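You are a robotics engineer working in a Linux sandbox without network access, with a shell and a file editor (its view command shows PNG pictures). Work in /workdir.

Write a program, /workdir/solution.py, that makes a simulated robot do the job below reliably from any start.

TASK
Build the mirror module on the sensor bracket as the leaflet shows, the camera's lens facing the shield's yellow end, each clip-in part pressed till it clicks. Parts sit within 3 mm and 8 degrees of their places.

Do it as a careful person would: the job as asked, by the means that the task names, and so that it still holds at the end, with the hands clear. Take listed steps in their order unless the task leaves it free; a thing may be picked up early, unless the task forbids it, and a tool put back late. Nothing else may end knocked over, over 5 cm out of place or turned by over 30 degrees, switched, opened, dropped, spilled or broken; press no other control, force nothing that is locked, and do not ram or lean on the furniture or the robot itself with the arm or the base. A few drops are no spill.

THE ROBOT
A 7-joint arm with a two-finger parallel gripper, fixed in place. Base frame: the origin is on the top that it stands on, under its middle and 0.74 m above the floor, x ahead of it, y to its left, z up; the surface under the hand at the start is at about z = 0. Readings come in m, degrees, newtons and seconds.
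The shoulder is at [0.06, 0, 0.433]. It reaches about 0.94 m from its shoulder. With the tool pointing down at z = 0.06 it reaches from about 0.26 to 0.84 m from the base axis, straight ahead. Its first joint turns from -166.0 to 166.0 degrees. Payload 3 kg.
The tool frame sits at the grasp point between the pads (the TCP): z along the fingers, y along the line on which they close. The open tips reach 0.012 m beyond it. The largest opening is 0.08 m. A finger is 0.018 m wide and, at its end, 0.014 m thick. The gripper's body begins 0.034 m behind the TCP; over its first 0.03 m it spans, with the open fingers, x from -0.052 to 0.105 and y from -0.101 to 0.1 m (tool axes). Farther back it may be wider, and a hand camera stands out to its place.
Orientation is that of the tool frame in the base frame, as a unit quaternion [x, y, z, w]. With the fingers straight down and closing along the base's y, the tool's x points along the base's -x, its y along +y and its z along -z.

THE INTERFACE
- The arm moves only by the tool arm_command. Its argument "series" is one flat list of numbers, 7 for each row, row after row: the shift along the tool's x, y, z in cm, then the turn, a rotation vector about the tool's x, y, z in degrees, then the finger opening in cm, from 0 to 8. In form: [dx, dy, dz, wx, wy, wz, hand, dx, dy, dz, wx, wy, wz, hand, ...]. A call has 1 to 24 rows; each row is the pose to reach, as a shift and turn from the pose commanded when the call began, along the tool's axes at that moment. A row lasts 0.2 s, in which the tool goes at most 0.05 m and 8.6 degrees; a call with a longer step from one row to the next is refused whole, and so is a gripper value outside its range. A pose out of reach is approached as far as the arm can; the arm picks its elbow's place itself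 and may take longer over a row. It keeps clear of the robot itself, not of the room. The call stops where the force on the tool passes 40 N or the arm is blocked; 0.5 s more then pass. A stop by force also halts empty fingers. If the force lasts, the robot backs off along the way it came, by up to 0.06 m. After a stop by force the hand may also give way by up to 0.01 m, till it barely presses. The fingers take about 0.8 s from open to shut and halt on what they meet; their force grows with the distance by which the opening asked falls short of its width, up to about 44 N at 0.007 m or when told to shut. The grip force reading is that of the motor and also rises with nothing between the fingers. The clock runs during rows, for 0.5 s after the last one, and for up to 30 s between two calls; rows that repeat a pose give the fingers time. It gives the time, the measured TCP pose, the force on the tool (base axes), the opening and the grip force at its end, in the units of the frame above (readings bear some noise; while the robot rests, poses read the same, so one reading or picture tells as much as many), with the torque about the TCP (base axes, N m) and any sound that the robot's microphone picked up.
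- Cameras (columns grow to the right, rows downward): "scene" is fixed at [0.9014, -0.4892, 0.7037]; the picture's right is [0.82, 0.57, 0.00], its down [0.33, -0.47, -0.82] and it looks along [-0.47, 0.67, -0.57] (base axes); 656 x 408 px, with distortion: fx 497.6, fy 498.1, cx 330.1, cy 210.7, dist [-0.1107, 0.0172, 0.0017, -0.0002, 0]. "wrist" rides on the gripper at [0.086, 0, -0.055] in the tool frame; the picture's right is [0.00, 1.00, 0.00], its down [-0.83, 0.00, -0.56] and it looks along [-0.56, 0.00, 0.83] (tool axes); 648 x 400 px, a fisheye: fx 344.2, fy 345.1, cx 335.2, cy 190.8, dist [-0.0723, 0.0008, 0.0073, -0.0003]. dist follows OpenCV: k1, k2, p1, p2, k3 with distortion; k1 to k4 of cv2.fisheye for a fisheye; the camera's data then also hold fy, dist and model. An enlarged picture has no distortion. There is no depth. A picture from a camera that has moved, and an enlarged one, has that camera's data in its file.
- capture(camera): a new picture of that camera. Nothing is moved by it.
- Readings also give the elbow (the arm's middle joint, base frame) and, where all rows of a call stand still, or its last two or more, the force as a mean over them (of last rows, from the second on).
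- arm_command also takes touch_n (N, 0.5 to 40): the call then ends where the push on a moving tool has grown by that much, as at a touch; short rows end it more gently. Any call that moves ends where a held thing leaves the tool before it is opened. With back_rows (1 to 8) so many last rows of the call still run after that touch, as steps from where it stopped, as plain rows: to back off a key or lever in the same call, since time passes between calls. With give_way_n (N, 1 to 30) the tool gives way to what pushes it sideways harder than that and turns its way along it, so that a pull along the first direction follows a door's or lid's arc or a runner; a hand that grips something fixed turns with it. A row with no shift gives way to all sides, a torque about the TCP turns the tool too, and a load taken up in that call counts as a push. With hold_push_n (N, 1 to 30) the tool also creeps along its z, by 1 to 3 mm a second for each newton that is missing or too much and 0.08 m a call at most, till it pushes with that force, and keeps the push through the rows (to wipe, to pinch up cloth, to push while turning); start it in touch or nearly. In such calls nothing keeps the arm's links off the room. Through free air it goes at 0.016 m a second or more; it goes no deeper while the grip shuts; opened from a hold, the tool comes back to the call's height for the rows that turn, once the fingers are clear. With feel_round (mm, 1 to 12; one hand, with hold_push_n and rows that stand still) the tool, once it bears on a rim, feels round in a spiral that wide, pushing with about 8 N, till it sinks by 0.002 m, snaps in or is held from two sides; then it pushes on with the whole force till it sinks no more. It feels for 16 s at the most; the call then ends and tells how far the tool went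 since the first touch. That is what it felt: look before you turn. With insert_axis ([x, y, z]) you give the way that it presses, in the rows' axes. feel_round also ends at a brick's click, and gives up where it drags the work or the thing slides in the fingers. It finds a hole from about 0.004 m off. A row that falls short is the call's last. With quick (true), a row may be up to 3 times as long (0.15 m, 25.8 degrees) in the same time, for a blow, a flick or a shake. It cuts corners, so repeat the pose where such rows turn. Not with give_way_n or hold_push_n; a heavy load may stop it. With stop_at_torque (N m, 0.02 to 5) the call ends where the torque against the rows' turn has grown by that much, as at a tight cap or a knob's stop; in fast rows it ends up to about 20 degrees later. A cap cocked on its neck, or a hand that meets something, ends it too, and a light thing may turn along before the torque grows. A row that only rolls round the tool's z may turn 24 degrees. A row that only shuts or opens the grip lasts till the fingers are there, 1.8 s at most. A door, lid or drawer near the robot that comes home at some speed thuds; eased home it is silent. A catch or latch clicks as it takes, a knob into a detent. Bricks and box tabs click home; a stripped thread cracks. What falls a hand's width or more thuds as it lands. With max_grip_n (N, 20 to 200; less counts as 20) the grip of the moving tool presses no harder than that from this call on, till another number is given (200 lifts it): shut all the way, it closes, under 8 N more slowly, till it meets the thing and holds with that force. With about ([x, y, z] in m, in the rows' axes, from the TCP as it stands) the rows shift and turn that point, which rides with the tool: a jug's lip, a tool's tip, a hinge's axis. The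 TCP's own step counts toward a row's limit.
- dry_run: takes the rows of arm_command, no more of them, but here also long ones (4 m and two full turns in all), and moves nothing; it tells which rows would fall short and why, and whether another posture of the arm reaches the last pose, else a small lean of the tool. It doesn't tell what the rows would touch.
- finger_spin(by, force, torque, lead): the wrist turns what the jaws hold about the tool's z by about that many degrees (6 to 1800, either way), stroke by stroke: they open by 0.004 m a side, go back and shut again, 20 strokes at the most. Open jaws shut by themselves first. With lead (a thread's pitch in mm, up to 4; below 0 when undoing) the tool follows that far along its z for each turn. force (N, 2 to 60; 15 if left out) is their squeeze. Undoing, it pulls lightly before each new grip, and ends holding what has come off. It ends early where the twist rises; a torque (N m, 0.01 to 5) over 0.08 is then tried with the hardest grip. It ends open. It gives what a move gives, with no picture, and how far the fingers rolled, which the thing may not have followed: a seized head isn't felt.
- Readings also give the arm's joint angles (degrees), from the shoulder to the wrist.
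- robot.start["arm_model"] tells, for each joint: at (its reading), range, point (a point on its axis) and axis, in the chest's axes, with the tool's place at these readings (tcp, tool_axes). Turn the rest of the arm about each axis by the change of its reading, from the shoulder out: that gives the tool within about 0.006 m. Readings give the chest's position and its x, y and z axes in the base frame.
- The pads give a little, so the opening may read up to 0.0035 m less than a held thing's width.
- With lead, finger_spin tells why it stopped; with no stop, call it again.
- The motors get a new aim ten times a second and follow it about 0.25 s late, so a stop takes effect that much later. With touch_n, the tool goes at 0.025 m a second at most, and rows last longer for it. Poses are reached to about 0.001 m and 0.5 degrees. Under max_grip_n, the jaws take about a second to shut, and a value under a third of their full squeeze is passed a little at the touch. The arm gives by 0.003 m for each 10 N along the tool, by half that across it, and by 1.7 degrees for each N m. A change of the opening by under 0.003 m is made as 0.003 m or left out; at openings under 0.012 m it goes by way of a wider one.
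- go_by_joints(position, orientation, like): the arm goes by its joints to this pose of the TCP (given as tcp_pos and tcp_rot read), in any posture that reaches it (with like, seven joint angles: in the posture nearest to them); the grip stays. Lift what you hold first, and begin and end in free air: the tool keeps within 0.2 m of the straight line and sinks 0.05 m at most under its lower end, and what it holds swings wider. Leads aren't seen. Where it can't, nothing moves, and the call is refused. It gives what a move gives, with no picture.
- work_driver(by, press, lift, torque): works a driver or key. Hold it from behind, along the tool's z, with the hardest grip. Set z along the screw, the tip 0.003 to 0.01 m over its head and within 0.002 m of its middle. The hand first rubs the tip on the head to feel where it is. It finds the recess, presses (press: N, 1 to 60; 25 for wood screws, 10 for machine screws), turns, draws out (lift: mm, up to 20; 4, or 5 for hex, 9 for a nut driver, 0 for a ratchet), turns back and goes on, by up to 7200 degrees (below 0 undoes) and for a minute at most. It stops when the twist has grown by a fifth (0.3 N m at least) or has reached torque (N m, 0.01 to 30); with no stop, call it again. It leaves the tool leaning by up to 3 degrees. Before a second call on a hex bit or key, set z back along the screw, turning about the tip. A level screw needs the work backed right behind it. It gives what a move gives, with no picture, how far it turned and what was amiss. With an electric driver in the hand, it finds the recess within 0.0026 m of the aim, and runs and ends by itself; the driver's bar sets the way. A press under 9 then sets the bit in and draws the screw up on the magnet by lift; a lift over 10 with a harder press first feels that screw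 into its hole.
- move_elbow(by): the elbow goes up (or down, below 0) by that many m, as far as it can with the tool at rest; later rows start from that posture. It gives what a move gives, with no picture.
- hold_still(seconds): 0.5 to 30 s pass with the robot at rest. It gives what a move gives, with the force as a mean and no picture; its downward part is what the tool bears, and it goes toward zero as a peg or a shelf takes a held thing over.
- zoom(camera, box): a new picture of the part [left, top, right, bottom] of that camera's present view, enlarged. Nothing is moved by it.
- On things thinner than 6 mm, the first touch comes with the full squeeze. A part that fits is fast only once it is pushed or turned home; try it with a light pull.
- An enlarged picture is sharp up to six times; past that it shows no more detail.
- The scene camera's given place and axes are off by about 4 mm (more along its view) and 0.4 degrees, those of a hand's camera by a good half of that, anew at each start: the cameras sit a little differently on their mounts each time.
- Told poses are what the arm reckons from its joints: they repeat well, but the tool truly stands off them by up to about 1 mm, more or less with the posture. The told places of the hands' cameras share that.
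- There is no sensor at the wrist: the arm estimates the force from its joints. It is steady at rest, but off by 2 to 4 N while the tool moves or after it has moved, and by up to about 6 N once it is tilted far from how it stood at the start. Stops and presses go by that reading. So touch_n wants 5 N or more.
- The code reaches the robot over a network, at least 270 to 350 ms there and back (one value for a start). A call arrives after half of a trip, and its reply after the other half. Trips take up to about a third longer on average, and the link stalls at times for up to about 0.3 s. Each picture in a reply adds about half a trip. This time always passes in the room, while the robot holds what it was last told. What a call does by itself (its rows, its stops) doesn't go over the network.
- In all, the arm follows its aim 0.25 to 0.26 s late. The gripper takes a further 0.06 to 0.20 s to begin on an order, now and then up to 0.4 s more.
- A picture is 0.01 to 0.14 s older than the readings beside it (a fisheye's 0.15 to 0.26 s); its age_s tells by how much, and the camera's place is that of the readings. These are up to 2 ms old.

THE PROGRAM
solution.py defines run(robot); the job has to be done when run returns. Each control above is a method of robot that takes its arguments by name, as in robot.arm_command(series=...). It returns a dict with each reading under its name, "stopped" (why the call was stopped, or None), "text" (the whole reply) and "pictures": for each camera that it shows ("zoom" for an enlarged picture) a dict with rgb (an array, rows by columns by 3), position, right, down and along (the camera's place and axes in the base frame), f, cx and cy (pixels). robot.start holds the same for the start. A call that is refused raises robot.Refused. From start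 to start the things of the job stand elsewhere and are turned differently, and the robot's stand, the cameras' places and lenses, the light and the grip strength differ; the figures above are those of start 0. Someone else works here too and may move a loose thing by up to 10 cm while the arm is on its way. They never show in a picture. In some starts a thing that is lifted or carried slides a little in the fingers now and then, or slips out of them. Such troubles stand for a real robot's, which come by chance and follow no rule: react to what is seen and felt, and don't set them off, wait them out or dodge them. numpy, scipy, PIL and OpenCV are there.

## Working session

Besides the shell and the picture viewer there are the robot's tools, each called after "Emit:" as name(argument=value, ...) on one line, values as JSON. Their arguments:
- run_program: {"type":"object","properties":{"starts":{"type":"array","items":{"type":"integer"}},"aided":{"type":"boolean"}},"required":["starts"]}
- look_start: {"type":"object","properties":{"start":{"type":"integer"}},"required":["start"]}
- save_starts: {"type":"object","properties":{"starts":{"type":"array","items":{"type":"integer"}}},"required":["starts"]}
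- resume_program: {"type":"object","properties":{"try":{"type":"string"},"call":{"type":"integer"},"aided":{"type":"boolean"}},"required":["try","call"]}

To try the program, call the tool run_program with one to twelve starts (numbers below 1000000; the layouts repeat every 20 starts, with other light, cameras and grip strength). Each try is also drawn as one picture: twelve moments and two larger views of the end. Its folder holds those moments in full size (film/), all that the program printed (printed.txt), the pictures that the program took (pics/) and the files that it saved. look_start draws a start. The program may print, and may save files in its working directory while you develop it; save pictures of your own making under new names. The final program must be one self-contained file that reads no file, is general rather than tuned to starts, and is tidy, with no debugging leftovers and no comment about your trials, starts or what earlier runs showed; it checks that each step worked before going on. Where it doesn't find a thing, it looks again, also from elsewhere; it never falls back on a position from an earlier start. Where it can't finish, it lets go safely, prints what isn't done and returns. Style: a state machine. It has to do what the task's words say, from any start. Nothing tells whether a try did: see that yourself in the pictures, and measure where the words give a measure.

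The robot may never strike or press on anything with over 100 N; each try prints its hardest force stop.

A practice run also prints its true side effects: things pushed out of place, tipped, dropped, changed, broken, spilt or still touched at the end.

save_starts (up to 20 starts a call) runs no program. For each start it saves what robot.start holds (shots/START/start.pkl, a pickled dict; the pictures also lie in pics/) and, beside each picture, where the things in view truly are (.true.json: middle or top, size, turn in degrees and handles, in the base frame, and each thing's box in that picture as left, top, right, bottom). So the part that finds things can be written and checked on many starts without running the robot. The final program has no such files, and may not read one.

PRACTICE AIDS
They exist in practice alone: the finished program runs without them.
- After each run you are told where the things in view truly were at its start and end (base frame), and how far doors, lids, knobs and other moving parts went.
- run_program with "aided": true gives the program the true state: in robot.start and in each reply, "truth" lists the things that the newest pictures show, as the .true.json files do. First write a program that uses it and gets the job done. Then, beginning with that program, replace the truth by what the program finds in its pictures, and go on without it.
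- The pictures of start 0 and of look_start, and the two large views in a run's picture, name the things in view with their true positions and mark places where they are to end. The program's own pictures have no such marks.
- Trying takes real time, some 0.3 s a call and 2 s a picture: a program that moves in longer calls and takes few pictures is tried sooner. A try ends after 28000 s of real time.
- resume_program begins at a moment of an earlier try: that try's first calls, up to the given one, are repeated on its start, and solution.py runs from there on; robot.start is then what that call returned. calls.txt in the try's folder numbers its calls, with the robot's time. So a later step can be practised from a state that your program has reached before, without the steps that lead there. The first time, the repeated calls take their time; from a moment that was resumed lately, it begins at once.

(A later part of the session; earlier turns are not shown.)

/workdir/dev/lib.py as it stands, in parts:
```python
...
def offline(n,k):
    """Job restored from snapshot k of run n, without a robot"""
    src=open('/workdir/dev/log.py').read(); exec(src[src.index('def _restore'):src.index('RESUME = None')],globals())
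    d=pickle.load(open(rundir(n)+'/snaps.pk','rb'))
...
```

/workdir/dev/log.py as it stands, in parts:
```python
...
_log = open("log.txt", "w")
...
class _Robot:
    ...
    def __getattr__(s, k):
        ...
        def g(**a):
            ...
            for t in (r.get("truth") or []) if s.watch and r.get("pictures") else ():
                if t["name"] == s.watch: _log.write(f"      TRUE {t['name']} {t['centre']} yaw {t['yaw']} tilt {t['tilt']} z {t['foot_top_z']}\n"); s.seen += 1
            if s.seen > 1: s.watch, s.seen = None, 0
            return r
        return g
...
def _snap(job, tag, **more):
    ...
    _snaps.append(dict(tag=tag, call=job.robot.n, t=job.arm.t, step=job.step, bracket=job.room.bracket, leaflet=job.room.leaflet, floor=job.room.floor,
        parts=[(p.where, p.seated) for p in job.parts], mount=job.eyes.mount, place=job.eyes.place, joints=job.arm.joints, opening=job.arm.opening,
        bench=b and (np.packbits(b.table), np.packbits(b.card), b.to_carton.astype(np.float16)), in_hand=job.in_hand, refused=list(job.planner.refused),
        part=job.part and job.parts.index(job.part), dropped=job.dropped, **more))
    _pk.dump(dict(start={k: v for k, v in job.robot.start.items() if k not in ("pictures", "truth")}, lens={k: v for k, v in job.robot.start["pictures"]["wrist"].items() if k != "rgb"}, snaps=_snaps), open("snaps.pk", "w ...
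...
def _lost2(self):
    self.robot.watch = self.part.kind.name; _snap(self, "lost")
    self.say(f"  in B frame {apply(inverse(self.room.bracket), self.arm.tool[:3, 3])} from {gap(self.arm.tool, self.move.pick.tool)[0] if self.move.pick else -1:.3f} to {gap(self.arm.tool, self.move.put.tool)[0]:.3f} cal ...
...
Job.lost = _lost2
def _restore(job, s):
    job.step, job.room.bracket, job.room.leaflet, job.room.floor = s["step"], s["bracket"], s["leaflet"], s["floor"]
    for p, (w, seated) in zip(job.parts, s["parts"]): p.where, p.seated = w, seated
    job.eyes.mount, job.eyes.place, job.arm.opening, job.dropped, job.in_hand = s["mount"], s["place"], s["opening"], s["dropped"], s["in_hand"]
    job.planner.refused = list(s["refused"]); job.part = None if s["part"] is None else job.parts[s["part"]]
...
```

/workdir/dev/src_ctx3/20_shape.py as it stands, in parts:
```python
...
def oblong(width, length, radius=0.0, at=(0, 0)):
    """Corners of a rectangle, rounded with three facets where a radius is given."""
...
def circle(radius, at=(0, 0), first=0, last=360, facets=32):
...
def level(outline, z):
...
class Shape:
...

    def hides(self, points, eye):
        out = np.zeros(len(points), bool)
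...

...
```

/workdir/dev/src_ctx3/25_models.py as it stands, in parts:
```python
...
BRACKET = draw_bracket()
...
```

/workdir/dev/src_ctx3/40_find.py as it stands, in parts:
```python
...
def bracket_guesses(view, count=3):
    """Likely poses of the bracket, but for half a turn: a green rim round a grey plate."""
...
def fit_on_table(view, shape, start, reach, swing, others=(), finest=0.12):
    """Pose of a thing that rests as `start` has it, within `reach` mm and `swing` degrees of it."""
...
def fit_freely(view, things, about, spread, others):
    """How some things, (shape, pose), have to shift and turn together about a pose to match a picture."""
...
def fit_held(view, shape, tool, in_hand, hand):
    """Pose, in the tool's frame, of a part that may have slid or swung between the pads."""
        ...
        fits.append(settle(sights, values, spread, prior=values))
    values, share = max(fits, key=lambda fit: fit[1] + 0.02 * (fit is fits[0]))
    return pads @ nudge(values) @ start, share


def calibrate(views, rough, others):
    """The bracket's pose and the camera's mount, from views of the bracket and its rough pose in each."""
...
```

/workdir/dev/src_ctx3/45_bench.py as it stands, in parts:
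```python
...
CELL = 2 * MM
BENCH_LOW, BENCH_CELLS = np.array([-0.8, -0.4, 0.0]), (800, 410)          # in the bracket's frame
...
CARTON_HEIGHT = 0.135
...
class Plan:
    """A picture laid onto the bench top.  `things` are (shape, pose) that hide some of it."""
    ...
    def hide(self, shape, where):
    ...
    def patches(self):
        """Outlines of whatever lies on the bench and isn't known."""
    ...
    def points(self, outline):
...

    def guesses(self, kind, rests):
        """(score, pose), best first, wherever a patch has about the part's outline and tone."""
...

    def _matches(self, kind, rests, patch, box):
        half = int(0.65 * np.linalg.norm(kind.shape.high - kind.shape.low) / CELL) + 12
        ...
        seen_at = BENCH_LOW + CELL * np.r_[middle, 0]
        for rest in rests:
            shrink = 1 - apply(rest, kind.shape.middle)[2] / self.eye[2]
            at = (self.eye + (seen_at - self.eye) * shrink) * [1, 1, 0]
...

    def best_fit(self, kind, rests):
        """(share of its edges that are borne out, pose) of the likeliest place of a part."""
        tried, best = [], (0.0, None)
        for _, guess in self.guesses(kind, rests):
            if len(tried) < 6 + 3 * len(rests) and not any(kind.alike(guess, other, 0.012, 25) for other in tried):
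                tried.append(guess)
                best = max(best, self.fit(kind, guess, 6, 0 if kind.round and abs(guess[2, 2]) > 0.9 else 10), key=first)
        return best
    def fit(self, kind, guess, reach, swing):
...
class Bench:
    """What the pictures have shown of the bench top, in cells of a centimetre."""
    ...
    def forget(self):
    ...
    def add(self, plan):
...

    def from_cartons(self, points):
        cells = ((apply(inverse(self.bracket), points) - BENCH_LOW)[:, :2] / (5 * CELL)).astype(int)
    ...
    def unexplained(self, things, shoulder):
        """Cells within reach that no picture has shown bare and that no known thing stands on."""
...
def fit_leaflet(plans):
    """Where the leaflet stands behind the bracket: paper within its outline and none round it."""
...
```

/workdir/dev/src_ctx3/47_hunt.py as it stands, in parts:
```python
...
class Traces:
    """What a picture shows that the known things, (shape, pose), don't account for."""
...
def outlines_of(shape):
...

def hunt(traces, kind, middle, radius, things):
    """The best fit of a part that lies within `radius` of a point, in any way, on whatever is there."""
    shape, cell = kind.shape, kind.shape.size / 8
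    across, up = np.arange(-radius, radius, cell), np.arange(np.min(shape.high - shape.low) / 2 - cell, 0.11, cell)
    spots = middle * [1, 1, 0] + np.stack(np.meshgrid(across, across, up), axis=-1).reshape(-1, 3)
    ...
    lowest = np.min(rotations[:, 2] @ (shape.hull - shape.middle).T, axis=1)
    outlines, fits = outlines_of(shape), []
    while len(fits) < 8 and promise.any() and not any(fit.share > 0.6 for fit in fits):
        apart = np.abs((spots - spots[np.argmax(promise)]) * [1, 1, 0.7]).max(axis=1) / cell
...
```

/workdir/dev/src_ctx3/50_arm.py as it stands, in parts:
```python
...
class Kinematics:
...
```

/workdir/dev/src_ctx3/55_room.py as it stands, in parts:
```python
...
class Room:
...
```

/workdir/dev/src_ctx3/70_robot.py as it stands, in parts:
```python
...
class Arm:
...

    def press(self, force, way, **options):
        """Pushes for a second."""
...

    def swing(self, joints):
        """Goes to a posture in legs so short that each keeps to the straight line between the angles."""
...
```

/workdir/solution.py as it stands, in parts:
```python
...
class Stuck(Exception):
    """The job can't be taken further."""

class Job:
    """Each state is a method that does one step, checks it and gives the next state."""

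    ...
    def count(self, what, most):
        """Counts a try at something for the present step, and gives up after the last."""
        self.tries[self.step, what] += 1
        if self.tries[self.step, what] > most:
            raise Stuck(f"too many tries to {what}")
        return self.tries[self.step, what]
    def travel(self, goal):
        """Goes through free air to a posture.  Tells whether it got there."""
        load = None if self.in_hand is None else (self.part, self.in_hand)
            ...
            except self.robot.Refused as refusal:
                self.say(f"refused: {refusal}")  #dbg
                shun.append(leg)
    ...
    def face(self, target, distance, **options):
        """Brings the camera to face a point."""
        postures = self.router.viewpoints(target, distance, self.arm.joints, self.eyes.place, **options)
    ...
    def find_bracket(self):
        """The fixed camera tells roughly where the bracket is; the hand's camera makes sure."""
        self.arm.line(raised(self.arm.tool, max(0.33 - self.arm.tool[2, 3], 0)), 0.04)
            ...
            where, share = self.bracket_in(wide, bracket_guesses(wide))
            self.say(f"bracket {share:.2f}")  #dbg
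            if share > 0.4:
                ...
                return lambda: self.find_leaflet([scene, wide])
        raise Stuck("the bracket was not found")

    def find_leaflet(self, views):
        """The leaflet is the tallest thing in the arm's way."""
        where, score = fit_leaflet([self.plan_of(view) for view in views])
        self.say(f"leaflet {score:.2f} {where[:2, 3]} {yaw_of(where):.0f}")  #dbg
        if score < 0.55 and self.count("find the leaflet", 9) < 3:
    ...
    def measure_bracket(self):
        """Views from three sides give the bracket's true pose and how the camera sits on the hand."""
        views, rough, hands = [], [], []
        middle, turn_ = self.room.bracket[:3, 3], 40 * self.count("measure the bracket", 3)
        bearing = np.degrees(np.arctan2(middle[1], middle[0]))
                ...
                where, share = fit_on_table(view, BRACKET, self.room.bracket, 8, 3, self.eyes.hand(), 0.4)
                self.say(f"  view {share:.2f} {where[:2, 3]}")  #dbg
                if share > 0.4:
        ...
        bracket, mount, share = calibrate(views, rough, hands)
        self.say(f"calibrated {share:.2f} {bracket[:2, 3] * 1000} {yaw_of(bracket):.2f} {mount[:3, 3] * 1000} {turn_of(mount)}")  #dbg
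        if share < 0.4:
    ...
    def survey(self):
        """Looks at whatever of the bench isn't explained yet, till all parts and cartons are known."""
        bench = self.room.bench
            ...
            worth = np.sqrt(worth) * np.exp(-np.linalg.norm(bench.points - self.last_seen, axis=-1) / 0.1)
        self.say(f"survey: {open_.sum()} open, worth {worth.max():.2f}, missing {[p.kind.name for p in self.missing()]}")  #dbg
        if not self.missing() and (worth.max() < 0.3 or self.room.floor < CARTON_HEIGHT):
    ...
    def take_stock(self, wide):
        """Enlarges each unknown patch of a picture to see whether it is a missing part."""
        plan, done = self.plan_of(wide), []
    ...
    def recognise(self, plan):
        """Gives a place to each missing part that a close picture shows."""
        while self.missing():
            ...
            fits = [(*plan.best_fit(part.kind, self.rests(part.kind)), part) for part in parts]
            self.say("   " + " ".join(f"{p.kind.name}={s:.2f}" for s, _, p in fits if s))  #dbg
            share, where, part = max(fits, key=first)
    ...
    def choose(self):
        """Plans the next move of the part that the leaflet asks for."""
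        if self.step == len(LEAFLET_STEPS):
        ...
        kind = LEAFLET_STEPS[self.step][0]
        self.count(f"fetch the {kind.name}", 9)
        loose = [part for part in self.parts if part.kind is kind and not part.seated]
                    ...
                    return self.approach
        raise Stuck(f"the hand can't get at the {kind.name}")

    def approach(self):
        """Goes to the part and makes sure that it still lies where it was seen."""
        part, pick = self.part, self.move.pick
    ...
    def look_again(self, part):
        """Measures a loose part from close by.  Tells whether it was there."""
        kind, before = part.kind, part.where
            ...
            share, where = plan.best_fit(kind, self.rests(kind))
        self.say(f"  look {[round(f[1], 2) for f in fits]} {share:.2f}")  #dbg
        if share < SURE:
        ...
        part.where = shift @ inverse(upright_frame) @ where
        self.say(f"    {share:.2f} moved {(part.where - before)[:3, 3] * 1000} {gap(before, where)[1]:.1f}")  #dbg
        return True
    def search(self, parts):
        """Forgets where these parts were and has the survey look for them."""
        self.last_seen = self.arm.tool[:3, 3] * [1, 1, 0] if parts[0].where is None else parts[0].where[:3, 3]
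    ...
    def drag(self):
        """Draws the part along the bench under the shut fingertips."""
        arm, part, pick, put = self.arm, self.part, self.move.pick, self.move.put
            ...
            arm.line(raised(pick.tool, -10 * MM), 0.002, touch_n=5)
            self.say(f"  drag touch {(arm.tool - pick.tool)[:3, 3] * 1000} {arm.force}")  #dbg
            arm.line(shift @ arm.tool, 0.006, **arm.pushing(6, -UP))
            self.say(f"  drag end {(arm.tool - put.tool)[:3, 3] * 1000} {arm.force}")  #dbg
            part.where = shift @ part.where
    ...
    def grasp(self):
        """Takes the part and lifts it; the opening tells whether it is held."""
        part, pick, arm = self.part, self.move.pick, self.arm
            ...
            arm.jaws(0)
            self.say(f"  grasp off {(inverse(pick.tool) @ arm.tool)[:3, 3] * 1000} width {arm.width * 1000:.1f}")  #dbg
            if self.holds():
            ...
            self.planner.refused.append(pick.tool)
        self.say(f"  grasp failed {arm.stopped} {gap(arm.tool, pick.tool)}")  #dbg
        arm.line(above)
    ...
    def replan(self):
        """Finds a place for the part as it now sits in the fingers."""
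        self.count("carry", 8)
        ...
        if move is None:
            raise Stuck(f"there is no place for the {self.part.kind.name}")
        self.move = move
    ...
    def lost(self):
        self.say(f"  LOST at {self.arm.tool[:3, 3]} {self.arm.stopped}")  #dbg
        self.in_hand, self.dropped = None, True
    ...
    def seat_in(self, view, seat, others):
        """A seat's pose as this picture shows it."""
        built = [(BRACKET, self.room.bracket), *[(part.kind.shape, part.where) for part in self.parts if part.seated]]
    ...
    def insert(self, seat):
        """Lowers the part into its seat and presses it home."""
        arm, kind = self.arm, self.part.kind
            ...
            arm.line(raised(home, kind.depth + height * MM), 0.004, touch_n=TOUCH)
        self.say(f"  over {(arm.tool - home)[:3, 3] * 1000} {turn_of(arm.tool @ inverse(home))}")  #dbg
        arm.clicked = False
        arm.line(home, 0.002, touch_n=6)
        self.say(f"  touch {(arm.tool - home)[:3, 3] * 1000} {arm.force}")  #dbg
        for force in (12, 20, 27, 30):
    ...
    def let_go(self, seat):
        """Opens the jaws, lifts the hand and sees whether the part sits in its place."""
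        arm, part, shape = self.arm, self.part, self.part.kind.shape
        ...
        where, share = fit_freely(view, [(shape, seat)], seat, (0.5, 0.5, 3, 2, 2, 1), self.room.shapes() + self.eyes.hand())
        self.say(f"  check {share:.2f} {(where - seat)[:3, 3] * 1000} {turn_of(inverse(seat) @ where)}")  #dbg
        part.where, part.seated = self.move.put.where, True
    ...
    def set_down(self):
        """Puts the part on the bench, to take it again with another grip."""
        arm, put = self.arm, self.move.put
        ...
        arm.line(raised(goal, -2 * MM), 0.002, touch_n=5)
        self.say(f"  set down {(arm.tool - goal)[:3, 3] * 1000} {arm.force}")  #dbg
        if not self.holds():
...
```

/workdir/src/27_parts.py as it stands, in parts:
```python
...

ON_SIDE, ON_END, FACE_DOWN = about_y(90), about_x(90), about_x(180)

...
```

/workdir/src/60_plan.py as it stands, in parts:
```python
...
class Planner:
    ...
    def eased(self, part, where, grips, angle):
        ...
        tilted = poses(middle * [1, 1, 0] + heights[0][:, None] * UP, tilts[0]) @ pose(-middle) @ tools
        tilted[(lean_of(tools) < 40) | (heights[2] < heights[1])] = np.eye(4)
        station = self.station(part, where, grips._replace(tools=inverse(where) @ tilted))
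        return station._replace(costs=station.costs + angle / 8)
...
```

```bash
cd /workdir; python3 - <<'P'
s=open('src/27_parts.py').read()
s=s.replace("ON_SIDE, ON_END, FACE_DOWN = about_y(90), about_x(90), about_x(180)","ON_SIDE, ON_END = about_y(90), about_x(90)")
open('src/27_parts.py','w').write(s)

s=open('src/60_plan.py').read()
s=s.replace("        tilted[(lean_of(tools) < 40) | (heights[2] < heights[1])] = np.eye(4)\n","        tilted[(lean_of(tools) < 40) | (heights[2] < heights[1])] = np.eye(4)        # needless, or it would topple\n")
open('src/60_plan.py','w').write(s)

s=open('src/40_find.py').read()
s=s.replace("    values, share = max(fits, key=lambda fit: fit[1] + 0.02 * (fit is fits[0]))\n",
"    values, share = max(fits, key=lambda fit: fit[1] - 0.004 * np.linalg.norm(fit[0][:3]) - 0.006 * abs(fit[0][4]))\n")
open('src/40_find.py','w').write(s)

s=open('src/45_bench.py').read()
a=s.index('    def guesses('); b=s.index('    def _matches(')
s=s[:a]+'''    def patches_like(self, kind, least):
        """(outline, cells) of the patches that have the part's tone and, by this share, the size of its least side."""
        side = least * np.prod(np.sort(kind.shape.high - kind.shape.low)[:2]) / CELL**2
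        for outline in self.patches():
            patch = cv2.drawContours(np.zeros(BENCH_CELLS, np.float32), [outline], -1, 1.0, -1)
            if patch.sum() > side and np.sum(patch * self.tones[kind.tone]) > 0.6 * side:
                yield outline, patch

    def guesses(self, kind):
        """(score, pose), best first, wherever a patch has about the part's outline and tone."""
        found = [guess for outline, patch in self.patches_like(kind, 0.4)
                 for guess in self._matches(kind, patch, cv2.boundingRect(outline))]
        return sorted(found, key=lambda guess: -guess[0])

'''+s[b:]
s=s.replace("def _matches(self, kind, rests, patch, box):","def _matches(self, kind, patch, box):").replace("        for rest in rests:\n            shrink","        for rest in kind.rests:\n            shrink")
s=s.replace("def best_fit(self, kind, rests):","def best_fit(self, kind):").replace("self.guesses(kind, rests):","self.guesses(kind):").replace("6 + 3 * len(rests)","6 + 3 * len(kind.rests)")
s=s.replace("0 if kind.round and abs(guess[2, 2]) > 0.9 else 10","0 if kind.round else 10")
s=s.replace('''    def from_cartons(self, points):''','''    def was_bare(self, patch):
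        """Whether a good part of this patch has been seen with nothing on it."""
        return np.sum(patch[2::5, 2::5] * self.table) > 0.3 * patch[2::5, 2::5].sum()

    def from_cartons(self, points):''')
open('src/45_bench.py','w').write(s)

s=open('src/47_hunt.py').read()
s=s.replace('''def hunt(traces, kind, middle, radius, things):
    """The best fit of a part that lies within `radius` of a point, in any way, on whatever is there."""''','''def hunt(traces, kind, middle, radius, things, expected=None):
    """The best fit of a part that lies within `radius` of a point, in any way, on whatever is there."""''')
s=s.replace("    outlines, fits = outlines_of(shape), []\n","    outlines = outlines_of(shape)\n    fits = [] if expected is None else [fit_anyhow(traces, shape, expected)]\n")
s=s.replace("across, up = np.arange(-radius, radius, cell),","across, up = np.arange(-radius - cell, radius + cell, cell),")
open('src/47_hunt.py','w').write(s)

s=open('src/70_robot.py').read()
a=s.index('    def press('); b=s.index('    def swing(')
s=s[:a]+s[b:]
open('src/70_robot.py','w').write(s)
P
cat > src/80_job.py <<'P'


# -------------------------------------------------------------------------------- the state machine

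SURE = 0.5                  # share of a drawing's edges that a picture must bear out
HELD = 0.4                  # the same for a part between the fingers or in its seat
TOUCH = 8                   # newtons that count as a touch
LOOKS = 14                  # pictures in one round of a search

Lead = namedtuple("Lead", "rank part middle radius")


class Stuck(Exception):
    """The job can't be taken further."""


class Job:
    """Each state is a method that does one step, checks it and gives the next state."""

    def __init__(self, robot):
        self.robot, self.arm = robot, Arm(robot)
        self.eyes = Eyes(robot, self.arm)
        self.parts = [Part(kind) for kind, _, _ in LEAFLET_STEPS]
        self.room = Room(self.parts)
        self.planner = Planner(self.arm.model, self.room)
        self.router = Router(self.planner)
        self.step, self.tries = 0, Counter()
        self.part = self.move = None
        self.in_hand = None         # pose of the held part in the tool's frame
        self.last_seen = None       # where a part was before it went missing
        self.looks, self.leads, self.followed = 0, [], []
        self.trouble = None

    def run(self):
        state = self.find_bracket
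        while state is not None:
            try:
                state = state()
            except Exception as trouble:
                self.say(_tb.format_exc())  #dbg
                state = self.give_up if self.trouble is None else None
                self.trouble = self.trouble or trouble
        left = [kind.name for kind, _, _ in LEAFLET_STEPS[self.step:]]
        print(f"Not fitted: {', '.join(left)} ({self.trouble})." if left else "The mirror module is built.")

    # .................................................................................. helpers

    def count(self, what, most):
        """Counts a try at something for the present step, and gives up after the last."""
        self.tries[self.step, what] += 1
        if self.tries[self.step, what] > most:
            raise Stuck(f"too many tries to {what}")
        return self.tries[self.step, what]

    def travel(self, goal):
        """Goes through free air to a posture.  Tells whether it got there."""
        load = None if self.in_hand is None else (self.part, self.in_hand)
        shun = []
        for _ in range(4):
            chain = self.router.route(self.arm.joints, goal, max(self.arm.width, self.arm.opening), load, shun)
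            if chain is None:
                return False
            try:
                for leg in zip(chain, chain[1:]):
                    if not self.arm.swing(leg[1]):
                        return False
                return True
            except self.robot.Refused as refusal:
                self.say(f"refused: {refusal}")  #dbg
                shun.append(leg)
        return False

    def face(self, target, distance, **options):
        """Brings the camera to face a point."""
        postures = self.router.viewpoints(target, distance, self.arm.joints, self.eyes.place, **options)
        return any(self.travel(posture) for posture in postures[:4])

    def views_round(self, middle, points, turned):
        """Enlarged pictures of some points from up to three sides."""
        bearing = np.degrees(np.arctan2(middle[1], middle[0])) + turned
        for side in (0, 120, 240):
            if self.face(middle, 0.3, headings=bearing + side + np.arange(-30, 31, 10), slant=25):
                yield self.eyes.close(points)

    def plan_of(self, view, but=None):
        return Plan(view, self.room.bracket, self.room.shapes(but) + self.eyes.hand())

    def seat(self):
        _, at, height = LEAFLET_STEPS[self.step]
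        return self.room.bracket @ pose(np.r_[at, height] * MM)

    def missing(self):
        return [part for part in self.parts if part.where is None]

    def holds(self):
        return -4 * MM < self.arm.width - self.move.width < 1.5 * MM

    def grip(self):
        return self.move.grip(inverse(self.in_hand))

    # ........................................................................ getting to know the bench

    def bracket_in(self, view, guesses):
        fits = [fit_on_table(view, BRACKET, guess @ about_z(half), 10, 5, self.eyes.hand(), 0.4)
                for guess in guesses for half in (0, 180)]
        return max(fits, key=lambda fit: fit[1], default=(None, 0))

    def find_bracket(self):
        """The fixed camera tells roughly where the bracket is; the hand's camera makes sure."""
        self.arm.line(raised(self.arm.tool, max(0.33 - self.arm.tool[2, 3], 0)), 0.04)
        scene = self.eyes.scene()
        guess, share = self.bracket_in(scene, bracket_guesses(scene))
        places = [about_z(bearing) @ pose((0.5, 0, 0)) for bearing in (0, 50, -50, 100, -100)]
        for place in [guess] * (share > 0.35) + places:
            if not self.face(place[:3, 3], 0.5):
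                continue
            wide = self.eyes.wide()
            where, share = self.bracket_in(wide, bracket_guesses(wide))
            self.say(f"bracket {share:.2f}")  #dbg
            if share > 0.4:
                self.room.bracket = where
                return lambda: self.find_leaflet([scene, wide])
        raise Stuck("the bracket was not found")

    def find_leaflet(self, views):
        """The leaflet is the tallest thing in the arm's way."""
        where, score = fit_leaflet([self.plan_of(view) for view in views])
        self.say(f"leaflet {score:.2f} {where[:2, 3]} {yaw_of(where):.0f}")  #dbg
        if score < 0.55 and len(views) < 4:
            self.face(apply(self.room.bracket, [0.12 * (-1)**len(views), 0.12, 0]), 0.5)
            return lambda: self.find_leaflet([*views, self.eyes.wide()])
        self.room.leaflet, self.room.floor = where, CARTON_HEIGHT
        return self.measure_bracket

    def measure_bracket(self):
        """Views from three sides give the bracket's true pose and how the camera sits on the hand."""
        views, rough, hands = [], [], []
        turned = 40 * self.count("measure the bracket", 3)
        for view in self.views_round(self.room.bracket[:3, 3], apply(self.room.bracket, BRACKET.hull), turned):
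            where, share = fit_on_table(view, BRACKET, self.room.bracket, 8, 3, self.eyes.hand(), 0.4)
            self.say(f"  view {share:.2f} {where[:2, 3]}")  #dbg
            if share > 0.4:
                views, rough, hands = [*views, view], [*rough, where], [*hands, self.eyes.hand()]
        if len(views) < 2:
            return self.measure_bracket
        bracket, mount, share = calibrate(views, rough, hands)
        self.say(f"calibrated {share:.2f} {bracket[:2, 3] * 1000} {yaw_of(bracket):.2f} {mount[:3, 3] * 1000} {turn_of(mount)}")  #dbg
        if share < 0.4:
            return self.measure_bracket
        self.room.bracket, self.eyes.mount, self.room.bench = bracket, mount, Bench(bracket)
        return self.survey

    def survey(self):
        """Looks at whatever of the bench isn't explained yet, till all parts and cartons are known."""
        self.leads = sorted((lead for lead in self.leads if lead.part.where is None), key=first)
        if self.leads:
            self.followed.append(self.leads.pop(0))
            return lambda: self.examine(*self.followed[-1][1:])
        bench = self.room.bench
        open_ = bench.unexplained(self.room.shapes(), self.arm.model.shoulder)
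        worth = cv2.GaussianBlur(open_.astype(np.float32), (0, 0), 7) * open_
        self.say(f"survey: {open_.sum()} open, worth {worth.max():.2f}, missing {[p.kind.name for p in self.missing()]}")  #dbg
        if not self.missing() and (self.last_seen is not None or worth.max() < 0.3 or self.looks >= LOOKS - 1):
            return self.choose
        self.looks += 1
        if not open_.any() or self.looks % LOOKS == 0:
            return self.widen_search
        if self.last_seen is not None:
            worth = np.sqrt(worth) * np.exp(-np.linalg.norm(bench.points - self.last_seen, axis=-1) / 0.1)
        target = bench.points[np.unravel_index(np.argmax(worth), worth.shape)]
        bench.looks += 0.5 * (np.linalg.norm(bench.points - target, axis=-1) < 0.05)
        if self.face(target, 0.42):
            self.take_stock(self.eyes.wide())
        return self.survey

    def widen_search(self):
        """Starts a new round in which the missing parts may lie in any way; after that, trusts no place."""
        self.looks = LOOKS * -(-self.looks // LOOKS)
        if self.looks > 3 * LOOKS:
            raise Stuck(f"the {self.missing()[0].kind.name} was not found")
        for part in self.parts:
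            part.fallen |= part.where is None and self.looks != 2 * LOOKS
            if self.looks == 2 * LOOKS and not part.seated:
                part.where = None
        self.followed = []
        self.room.bench.forget()
        return self.survey

    def take_stock(self, wide):
        """Enlarges each unknown patch of a picture to see whether it is a missing part."""
        plan, done = self.plan_of(wide), []
        for _ in range(12):
            kinds = {part.kind for part in self.missing() if not part.fallen}
            guesses = [(score, kind, where) for kind in kinds for score, where in plan.guesses(kind)
                       if all(np.linalg.norm(where[:3, 3] - at) > 0.04 for at in done)]
            if not guesses:
                break
            _, kind, where = max(guesses, key=lambda guess: guess[0] + 2 * guess[1].radius)
            done.append(where[:3, 3])
            round_it = level(circle(max(kind.radius + 0.02, 0.085), where[:2, 3], facets=8), 0.015)
            for part in self.recognise(self.plan_of(self.eyes.close(round_it))):
                plan.hide(part.kind.shape, part.where)
        for part in self.missing():
            if part.fallen:
                self.note_leads(plan, part)
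        self.room.bench.add(plan)

    def recognise(self, plan):
        """Gives a place to each missing part that a close picture shows."""
        while True:
            parts = {part.kind: part for part in self.missing() if not part.fallen}.values()
            fits = [(*plan.best_fit(part.kind), part) for part in parts]
            self.say("   " + " ".join(f"{p.kind.name}={s:.2f}" for s, _, p in fits if s))  #dbg
            share, where, part = max(fits, key=first, default=(0, None, None))
            if share < SURE:
                return
            part.where = where
            plan.hide(part.kind.shape, where)
            yield part

    def note_leads(self, plan, part):
        """Places where a fallen part may be: new patches of its tone, and the bracket."""
        lost_at = self.room.bracket[:3, 3] if self.last_seen is None else self.last_seen
        leads = [Lead(0.3, part, self.room.bracket[:3, 3], 0.14)]
        for outline, patch in plan.patches_like(part.kind, 0.2):
            centre, radius = cv2.minEnclosingCircle(plan.points(outline)[:, :2].astype(np.float32))
            rank = np.linalg.norm(centre - lost_at[:2]) + 0.25 * (not self.room.bench.was_bare(patch))
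            if rank < 0.35 or self.room.bench.was_bare(patch) or self.looks > LOOKS:
                leads.append(Lead(rank, part, np.r_[centre, 0], np.clip(radius, 0.03, 0.14)))
        self.leads += [lead for lead in leads if not any(
            old.part is part and np.linalg.norm(old.middle - lead.middle) < 0.04 for old in self.followed)]
        self.say(f"   leads {[(round(l.rank, 2), l.middle[:2], round(l.radius, 3)) for l in self.leads]}")  #dbg

    def examine(self, part, middle, radius):
        """Looks from three sides for a part that may lie in any way within `radius` of a point."""
        kind, things = part.kind, self.room.shapes(but=part)
        round_it = level(circle(min(radius + kind.shape.size, 0.15), middle[:2], facets=12), max(middle[2], 0.02))
        traces = [Traces(view, things + self.eyes.hand(), kind.tone)
                  for view in self.views_round(middle, round_it, 40 * self.count("examine a part", 40))]
        _, share, where = hunt(traces, kind, middle, radius, things, part.where) if len(traces) > 1 else (0, 0, None)
        self.say(f"  examine {kind.name} {middle} r {radius:.2f} views {len(traces)} share {share:.2f} " + ("" if where is None else f"{apply(where, kind.shape.middle)} tilt {180 - lean_of(where):.0f}"))  #dbg
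        if radius > 0.06 and share > HELD:
            return lambda: self.examine(part, apply(where, kind.shape.middle), 0.02)
        if share < SURE:
            return self.survey if part.where is None else self.search([part])
        if kind is SENSOR_LENS and where[2, 2] < 0:                 # its two faces are alike
            where = where @ pose(2 * kind.shape.middle) @ about_x(180)
        if part is self.part and kind.alike(where, self.seat(), 2 * MM, 5) and (self.arm.clicked or not kind.clicks):
            return self.next_step
        at_rest = kind.at_rest(where)
        part.where, part.fallen = (where, True) if at_rest is None else (at_rest, False)
        return self.survey if self.missing() else self.choose

    def search(self, parts):
        """Forgets where these parts were and has the survey look for them."""
        self.last_seen = (self.arm.tool if parts[0].where is None else parts[0].where)[:3, 3] * [1, 1, 0]
        for part in parts:
            part.where = None
        self.looks, self.leads, self.followed = 0, [], []
        self.room.floor = CARTON_HEIGHT
        self.room.bench.forget()
        return self.survey

    # ............................................................................ fetching a part

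    def choose(self):
        """Plans the next move of the part that the leaflet asks for."""
        kind = LEAFLET_STEPS[self.step][0]
        self.count(f"fetch the {kind.name}", 20)
        self.room.floor = 1.5 * MM
        loose = sorted((part for part in self.parts if part.kind is kind and not part.seated), key=lambda part: not part.fallen)
        for plan in (lambda part: self.planner.next_move(part, self.seat()), self.planner.drag_move):
            for self.part in loose[:1] if loose[0].fallen else loose:
                self.move = plan(self.part)
                if self.move is not None:
                    self.say(f"== {kind.name}: cost {self.move.cost:.1f} w {self.move.width * 1000:.0f} lean {lean_of(self.move.pick.tool):.0f} > {lean_of(self.move.put.tool):.0f} seat {self.move.put.seat} tilt {180 - lean_of(self.move.pick.where):.0f} > {180 - lean_of(self.move.put.where):.0f}")  #dbg
                    self.part.where = self.move.pick.where
                    return self.approach
        raise Stuck(f"the hand can't get at the {kind.name}")

    def approach(self):
        """Goes to the part and makes sure that it still lies where it was seen."""
        part, pick = self.part, self.move.pick
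        self.arm.jaws(self.move.span + PLAY)
        if not self.travel(pick.joints):
            self.planner.refused.append(pick.tool)
            return self.choose
        if not self.look_again(part):
            return self.search([part])
        grip = self.move.grip(inverse(pick.where) @ pick.tool)
        station = self.planner.station(part, part.where, grip, lifted=self.move.width > 0)
        if np.isinf(station.costs[0]) or not part.kind.alike(pick.where, part.where, 0.008, 6):
            return self.choose
        self.move = self.move._replace(pick=station.stop(grip, 0))
        return self.grasp if self.move.width else self.drag

    def look_again(self, part):
        """Measures a loose part from close by.  Tells whether it was there."""
        kind, before = part.kind, part.where
        plan = self.plan_of(self.eyes.close(apply(before, kind.shape.grown(0.02))), but=part)
        spins = kind.round and abs(before[2, 2]) > 0.99
        middle = pose(apply(before, kind.shape.middle))
        starts = [middle @ about_z(angle) @ inverse(middle) @ before for angle in range(0, 1 if spins or part.fallen else 360, 90)]
        fits = [fit_on_table(plan.view, kind.shape, start, 6, 0 if spins else 6, plan.things) for start in starts]
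        where, share = max(fits, key=lambda fit: fit[1] + 0.04 * (fit is fits[0]))
        if share < SURE and not part.fallen:
            share, where = plan.best_fit(kind)
        self.say(f"  look {[round(f[1], 2) for f in fits]} {share:.2f}")  #dbg
        if share < (HELD if part.fallen else SURE):
            return False
        if spins:
            where = pose(where[:3, 3], before[:3, :3])
        level_frame = pose(where[:3, 3])
        shifted = fit_freely(plan.view, [(kind.shape, where)], level_frame, (3, 3, 0.4, 0.01, 0.01, 0.01), plan.things)[0]
        part.where = shifted @ inverse(level_frame) @ where
        self.say(f"    moved {(part.where - before)[:3, 3] * 1000} {gap(before, where)[1]:.1f}")  #dbg
        return True

    def drag(self):
        """Draws the part along the bench under the shut fingertips."""
        arm, part, pick, put = self.arm, self.part, self.move.pick, self.move.put
        shift = pose((put.where - pick.where)[:3, 3])
        if arm.line(pose(pick.way) @ pick.tool) and arm.line(pick.tool, touch_n=TOUCH):
            arm.line(raised(pick.tool, -10 * MM), 0.002, touch_n=5)
            self.say(f"  drag touch {(arm.tool - pick.tool)[:3, 3] * 1000} {arm.force}")  #dbg
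            arm.line(shift @ arm.tool, 0.006, **arm.pushing(6, -UP))
            self.say(f"  drag end {(arm.tool - put.tool)[:3, 3] * 1000} {arm.force}")  #dbg
            part.where = shift @ part.where
        else:
            self.planner.refused.append(pick.tool)
        arm.line(raised(arm.tool, 8 * MM))
        arm.line(pose(pick.way) @ arm.tool)
        return self.choose if self.look_again(part) else self.search([part])

    def grasp(self):
        """Takes the part and lifts it; the opening tells whether it is held."""
        part, pick, arm = self.part, self.move.pick, self.arm
        above = pose(pick.way) @ pick.tool
        if arm.line(above) and arm.line(pick.tool, touch_n=TOUCH):
            arm.jaws(0)
            self.say(f"  grasp off {(inverse(pick.tool) @ arm.tool)[:3, 3] * 1000} width {arm.width * 1000:.1f}")  #dbg
            if self.holds():
                self.in_hand, part.where, arm.clicked = inverse(pick.tool) @ part.where, None, False
                arm.line(above)
                return self.carry
            arm.jaws(self.move.span + PLAY)
        elif arm.stopped is None:
            self.planner.refused.append(pick.tool)
        self.say(f"  grasp failed {arm.stopped} {gap(arm.tool, pick.tool)}")  #dbg
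        arm.line(above)
        if self.count("grasp", 12) % 2 == 0:
            self.planner.refused.append(pick.tool)
        near = [other for other in self.parts if not other.seated and gap(other.where, part.where)[0] < 0.25]
        return self.search([part, *near])

    def carry(self):
        arrived = self.holds() and self.travel(self.move.put.joints)
        if not self.holds():
            return self.lost
        if not arrived:
            self.planner.refused.append(self.move.put.tool)
            return self.replan
        return self.line_up

    def replan(self):
        """Finds a place for the part as it now sits in the fingers."""
        move = self.planner.next_move(self.part, self.seat(), self.grip()) if self.count("carry", 12) % 4 else None
        self.say(f"  replan {move and (move.cost, move.put.seat)}")  #dbg
        if move is None:
            return self.put_aside
        self.move = move
        return self.carry

    def put_aside(self):
        """Makes for the bench, to start afresh with this part."""
        stop = self.planner.anywhere(self.part, self.grip())
        if stop is None:
            raise Stuck(f"there is no place for the {self.part.kind.name}")
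        self.move, self.part.fallen = self.move._replace(put=stop), True
        return self.carry

    def lost(self):
        self.say(f"  LOST at {self.arm.tool[:3, 3]} {self.arm.stopped}")  #dbg
        self.in_hand, self.part.fallen = None, True
        self.arm.jaws(self.move.span + SEAT_PLAY)
        self.arm.line(raised(self.arm.tool, max(CARTON_HEIGHT + 0.04 - self.arm.tool[2, 3], 0)))
        self.arm.jaws(0.08)
        return self.search([self.part])

    # ............................................................................ putting it in

    def line_up(self):
        """Holds the part just over its place and measures how it sits in the fingers."""
        arm, put, kind = self.arm, self.move.put, self.part.kind
        self.count("line up", 20)
        over = pose(unit(put.way) * (kind.depth * put.seat + 15 * MM)) @ put.where
        arm.line(over @ inverse(self.in_hand), touch_n=TOUCH)
        if not self.holds():
            return self.lost
        view = self.eyes.close(apply(arm.tool @ self.in_hand, kind.shape.grown(0.006)))
        in_hand, share = fit_held(view, kind.shape, arm.tool, self.in_hand, self.eyes.hand())
        _snap(self, "held", tool=arm.tool, width=arm.width)  #dbg
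        self.say(f"  in hand {share:.2f} {(in_hand @ inverse(self.in_hand))[:3, 3] * 1000} {turn_of(in_hand @ inverse(self.in_hand))} snap {len(_snaps) - 1}")  #dbg
        if share > HELD:
            self.in_hand = in_hand
        if np.isinf(self.planner.station(self.part, put.where, self.grip(), put.seat).costs[0]):
            arm.line(pose(put.way) @ put.tool)
            return self.replan
        if not put.seat:
            return self.set_down
        view = self.eyes.close(apply(put.where, level(oblong(0.1, 0.1), 0)))
        seat = self.seat_in(view, put.where, [(kind.shape, arm.tool @ self.in_hand)])
        return lambda: self.insert(seat)

    def seat_in(self, view, seat, others):
        """A seat's pose as this picture shows it."""
        built = [(BRACKET, self.room.bracket), *[(part.kind.shape, part.where) for part in self.parts if part.seated]]
        seen, share = fit_freely(view, built, seat, (0.6, 0.6, 0.6, 0.15, 0.15, 0.2), others + self.eyes.hand())
        self.say(f"  seat {share:.2f} {(seen - seat)[:3, 3] * 1000} {turn_of(seen @ inverse(seat))}")  #dbg
        return seen if share > 0.35 else seat

    def insert(self, seat):
        """Lowers the part into its seat and presses it home."""
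        arm, kind = self.arm, self.part.kind
        home = seat @ inverse(self.in_hand)
        for height in (4, 2, 1):
            arm.line(raised(home, kind.depth + height * MM), 0.004, touch_n=TOUCH)
        self.say(f"  over {(arm.tool - home)[:3, 3] * 1000} {turn_of(arm.tool @ inverse(home))}")  #dbg
        arm.line(home, 0.002, touch_n=6)
        self.say(f"  touch {(arm.tool - home)[:3, 3] * 1000} {arm.force}")  #dbg
        for force in (12, 20, 27, 30):
            if not self.holds():
                return self.lost
            arm.line(raised(arm.tool, -0.022), 0.001, touch_n=force)
            height = (arm.tool - home)[2, 3]
            self.say(f"  press {force} {(arm.tool - home)[:3, 3] * 1000} {arm.force} {arm.clicked} {arm.stopped and arm.stopped[:40]}")  #dbg
            if arm.clicked or (not kind.clicks and height < MM):
                return lambda: self.let_go(seat)
            if height > kind.depth - MM > 0:
                break
        arm.line(raised(arm.tool, kind.depth + 10 * MM))
        return self.line_up if self.count("press the part home", 9) % 3 else self.put_aside

    def let_go(self, seat):
        """Opens the jaws, lifts the hand and sees whether the part sits in its place."""
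        arm, part, shape = self.arm, self.part, self.part.kind.shape
        arm.jaws(self.move.span + SEAT_PLAY)
        part.where, self.in_hand = self.move.put.where, None
        arm.line(raised(arm.tool, WAY))
        view = self.eyes.close(np.vstack([apply(seat, shape.hull), apply(seat, level(oblong(0.1, 0.1), 0))]))
        seat = self.seat_in(view, part.where, [(shape, seat)])
        where, share = fit_freely(view, [(shape, seat)], seat, (0.5, 0.5, 3, 2, 2, 1), self.room.shapes(part) + self.eyes.hand())
        self.say(f"  check {share:.2f} {(where - seat)[:3, 3] * 1000} {turn_of(inverse(seat) @ where)}")  #dbg
        if share > HELD and part.kind.alike(where, seat, 2 * MM, 5):
            return self.next_step
        part.fallen = True
        return lambda: self.examine(part, apply(seat, shape.middle), 0.02)

    def next_step(self):
        self.part.where, self.part.seated, self.part.fallen = self.seat(), True, False
        self.part, self.step = None, self.step + 1
        if self.step == len(LEAFLET_STEPS):
            return self.withdraw
        return self.survey if self.missing() else self.choose

    def set_down(self):
        """Puts the part on the bench, to take it again with another grip."""
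        arm, part, put = self.arm, self.part, self.move.put
        goal = put.where @ inverse(self.in_hand)
        arm.line(pose(unit(put.way) * 6 * MM) @ goal, touch_n=TOUCH)
        arm.line(raised(goal, -2 * MM), 0.002, touch_n=5)
        self.say(f"  set down {(arm.tool - goal)[:3, 3] * 1000} {arm.force}")  #dbg
        if not self.holds():
            return self.lost
        arm.jaws(self.move.span + PLAY)
        part.where, self.in_hand = put.where, None
        arm.line(pose(put.way) @ goal)
        if self.trouble:
            return self.withdraw
        return (lambda: self.examine(part, apply(put.where, part.kind.shape.middle), 0.03)) if part.fallen else self.choose

    def give_up(self):
        """Puts down what the hand holds."""
        stop = None if self.in_hand is None else self.planner.anywhere(self.part, self.grip())
        if stop is None or not self.travel(stop.joints) or not self.holds():
            return self.withdraw
        self.move = self.move._replace(put=stop)
        return self.set_down

    def withdraw(self):
        """Leaves the hand open and clear of everything."""
        if self.in_hand is not None:
            self.arm.line(raised(self.arm.tool, -self.arm.tool[2, 3]), touch_n=TOUCH)
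            self.arm.jaws(self.move.span + PLAY)
        self.arm.line(raised(self.arm.tool, 0.08))


def run(robot):
    Job(robot).run()
P
python3 - <<'P'
s=open('/workdir/src/20_shape.py').read()
s=s.replace('''    def hides(self, points, eye):''','''    def grown(self, margin):
        """The hull, enlarged by about this much."""
        return self.middle + (self.hull - self.middle) * (1 + margin / self.size)

    def hides(self, points, eye):''')
open('/workdir/src/20_shape.py','w').write(s)
s=open('/workdir/dev/log.py').read()
s=s.replace("parts=[(p.where, p.seated) for p in job.parts]","parts=[(p.where, p.seated) for p in job.parts], fallen=[p.fallen for p in job.parts]").replace(", dropped=job.dropped","")
s=s.replace('job.eyes.mount, job.eyes.place, job.arm.opening, job.dropped, job.in_hand = s["mount"], s["place"], s["opening"], s["dropped"], s["in_hand"]','''job.eyes.mount, job.eyes.place, job.arm.opening, job.in_hand = s["mount"], s["place"], s["opening"], s["in_hand"]
    for p, f in zip(job.parts, s.get("fallen", ())): p.fallen = f''')
s=s.replace('''def _restore(job, s):''','''_examine = Job.examine
def _examine2(self, part, middle, radius):
    self.robot.watch, self.robot.seen = part.kind.name, 0; _snap(self, "examine", middle=middle, radius=radius, which=self.parts.index(part)); self.say(f"  -- examine snap {len(_snaps) - 1} call {self.robot.n}")
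    return _examine(self, part, middle, radius)
Job.examine = _examine2
def _restore(job, s):''')
s=s.replace('''                if t["name"] == s.watch: _log.write(f"      TRUE {t['name']} {t['centre']} yaw {t['yaw']} tilt {t['tilt']} z {t['foot_top_z']}\\n"); s.seen += 1
            if s.seen > 1: s.watch, s.seen = None, 0''','''                if t["name"] == s.watch: _log.write(f"      TRUE {t['name']} {t['centre']} yaw {t['yaw']} tilt {t['tilt']} z {t['foot_top_z']}\\n"); s.seen += 1
            if s.seen: s.watch, s.seen = None, 0''')
s=s.replace('self.robot.watch = self.part.kind.name; _snap(self, "lost")','_snap(self, "lost")')
open('/workdir/dev/log.py','w').write(s)
P
cat > dev/t22.py <<'P'
# offline: plans from tumbled rests
exec(open('/workdir/dev/t14.py').read().split("if __name__")[0])
d,room=world(int(sys.argv[1])); P=Planner(Kinematics(d),room)
for step,(kind,at,z) in enumerate(LEAFLET_STEPS):
    p=[p for p in room.parts if p.kind is kind and not p.seated][0]; seat=room.bracket@pose((at[0]*MM,at[1]*MM,z*MM))
    for name,rot in (('down',about_x(162.6 if kind is GLARE_SHIELD else 180)),('side',about_y(90)),('-side',about_y(-90)),('end',about_x(90)),('-end',about_x(-90))):
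        if step==6 or (name[0]=='-' and len(kind.turns)>1) or (kind.round and name=='side') or (kind is SENSOR_LENS and name=='down') or (kind is MIRROR_STEM and name!='down'): continue
        p.where=list(P.free_spots(p))[-1]@about_z(20)@kind.resting(rot); p.fallen=True; txt=f'{kind.name} {name}: '
        for _ in range(5):
            t=time.time(); m=P.next_move(p,seat)
            if m is None: txt+=f' FAIL {time.time()-t:.0f}s'; break
            txt+=f" [{m.cost:.1f} {lean(m.pick.tool):.0f}>{lean(m.put.tool):.0f} w{m.width*1000:.0f} tilt {180-lean_of(m.put.where):.0f} {time.time()-t:.0f}s]"
            if m.put.seat: break
            w=m.put.where; best=min((r@tn for r in kind.all_rests for tn in kind.turns),key=lambda r:-(r[2,:3]@w[2,:3]))
            tr=w@inverse(best); p.where=pose(apply(w,kind.shape.middle)*[1,1,0])@about_z(yaw_of(tr))@best
            p.fallen=kind.at_rest(p.where) is None
        print(txt,flush=True)
    p.where=seat; p.seated=True; p.fallen=False
P
export OMP_NUM_THREADS=1; (python3 dev/t14.py 0 1 3 13 15 16 17 > /tmp/a.txt 2>&1 &) ; timeout 570 python3 dev/t22.py 3; cat /tmp/a.txt
```

```text
lane camera down:  [13.8 -30>54 w36 tilt 96 8s] [6.4 48>-30 w36 tilt 12 2s] [0.6 0>0 w36 tilt 0 0s]
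lane camera side:  [8.2 -30>48 w50 tilt 12 8s] [0.6 0>0 w36 tilt 0 0s]
lane camera -side:  [12.8 0>0 w24 tilt 90 8s] [8.2 -30>48 w50 tilt 12 8s] [0.6 0>0 w36 tilt 0 0s]
lane camera end:  [6.1 48>-30 w36 tilt 12 2s] [0.6 0>0 w36 tilt 0 0s]
lane camera -end:  [6.2 48>-30 w36 tilt 12 2s] [0.6 0>0 w36 tilt 0 0s]
glare shield down:  FAIL 12s
glare shield side:  [11.5 0>0 w32 tilt 90 6s] [7.4 48>-30 w32 tilt 12 6s] [0.7 0>0 w36 tilt 0 0s]
glare shield -side:  [11.5 0>0 w32 tilt 90 5s] [7.4 48>-30 w32 tilt 12 5s] [0.7 0>0 w36 tilt 0 0s]
glare shield end:  [6.6 -24>54 w36 tilt 12 2s] [0.7 0>0 w36 tilt 0 0s]
glare shield -end:  [12.1 -12>-12 w36 tilt 90 5s] [8.4 48>-30 w36 tilt 12 5s] [0.7 0>0 w36 tilt 0 0s]
humidity sensor down:  [21.8 48>-30 w18 tilt 102 5s] [13.3 12>12 w18 tilt 90 5s] [9.6 -30>48 w18 tilt 12 5s] [1.2 0>0 w28 tilt 0 0s]
humidity sensor side:  [7.1 -30>48 w18 tilt 12 5s] [1.2 0>0 w28 tilt 0 0s]
humidity sensor end:  [9.7 -24>54 w28 tilt 12 5s] [0.9 0>0 w18 tilt 0 0s]
sensor lens end:  [11.4 -18>-18 w32 tilt 90 4s] [7.6 48>-30 w32 tilt 12 4s] [1.0 0>0 w32 tilt 0 0s]
light sensor down:  [14.4 -30>48 w40 tilt 102 5s] [6.3 48>-30 w40 tilt 12 3s] [0.6 0>0 w40 tilt 0 1s]
light sensor end:  [9.0 50>-30 w40 tilt 12 5s] [0.6 0>0 w40 tilt 0 1s]
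sensor cover down:  [10.6 -30>60 w56 tilt 90 10s] [5.0 -48>42 w56 tilt 0 5s] [0.0 0>0 w56 tilt 0 1s]
sensor cover side:  [12.2 -48>42 w36 tilt 90 10s] [5.2 54>-36 w56 tilt 0 4s] [0.0 0>0 w56 tilt 0 1s]
sensor cover end:  [5.0 -48>42 w56 tilt 0 4s] [0.0 0>0 w56 tilt 0 1s]
mirror stem down:  [11.9 -24>51 w18 tilt 105 5s] [5.8 -33>60 w18 tilt 0 1s] [0.0 0>0 w18 tilt 0 0s]
mirror head down:  [13.2 36>-54 w56 tilt 90 7s] [5.5 48>-36 w56 tilt 6 3s] [0.3 0>0 w56 tilt 0 0s]
mirror head side:  [6.4 42>-36 w56 tilt 12 3s] [0.3 0>0 w56 tilt 0 0s]
mirror head end:  [12.9 -30>60 w26 tilt 90 7s] [5.5 48>-36 w56 tilt 6 3s] [0.3 0>0 w56 tilt 0 0s]
0: came | shie [6.9 -30>-30 w32 o0 1s] | sens | lens | sens | cove | cove | stem [10.9 3>3 w61 o4 2s] [5.8 -33>60 w18 o4 1s] | head |  7s
1: came [2.7 12>12 w36 o0 0s] | shie | sens | lens | sens | cove | cove [3.7 24>24 w56 o15 3s] | stem [9.2 -3>-3 w18 o4 3s] [5.8 51>-42 w18 o4 2s] | head |  11s
3: came | shie | sens [4.4 24>24 w28 o0 1s] | lens | sens | cove [2.1 24>24 w56 o0 0s] | cove | stem [9.2 3>3 w18 o4 2s] [5.8 -33>60 w18 o4 1s] | head |  7s
13: came | shie | sens | lens [2.7 12>12 w32 o0 0s] | sens [8.0 54>54 w40 o0 1s] | cove | cove [4.9 -30>-30 w56 o15 3s] | stem [5.8 -33>60 w18 o4 2s] | head |  9s
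15: came | shie | sens [3.2 -12>-12 w28 o0 1s] | lens | sens [2.0 12>12 w40 o0 1s] | cove | cove DRAG(0.6 lean -24 [-96.593  25.882] 1s) | stem [13.2 42>42 w61 o7 2s] [5.8 51>-42 w18 o4 1s] | head |  8s
16: came [15.2 -12>-12 w50 o4 1s] [9.4 42>42 w36 o10 1s] | shie [1.6 -6>-6 w36 o3 0s] | sens [5.1 -18>-18 w28 o0 0s] | lens [2.0 0>0 w32 o0 0s] | sens [1.7 0>0 w40 o0 1s] | cove [4.2 30>30 w56 o15 2s] | cove | stem [13.5 -33>60 w18 o4 2s] [7.6 36>36 w18 o9 2s] | head [12.5 42>42 w56 o78 1s] |  10s
17: came | shie | sens | lens | sens | cove | cove DRAG(1.4 lean -32 [-86.603 -50.   ] 1s) | stem [10.7 33>33 w18 o4 3s] [5.8 51>-42 w18 o4 2s] | head |  10s
```

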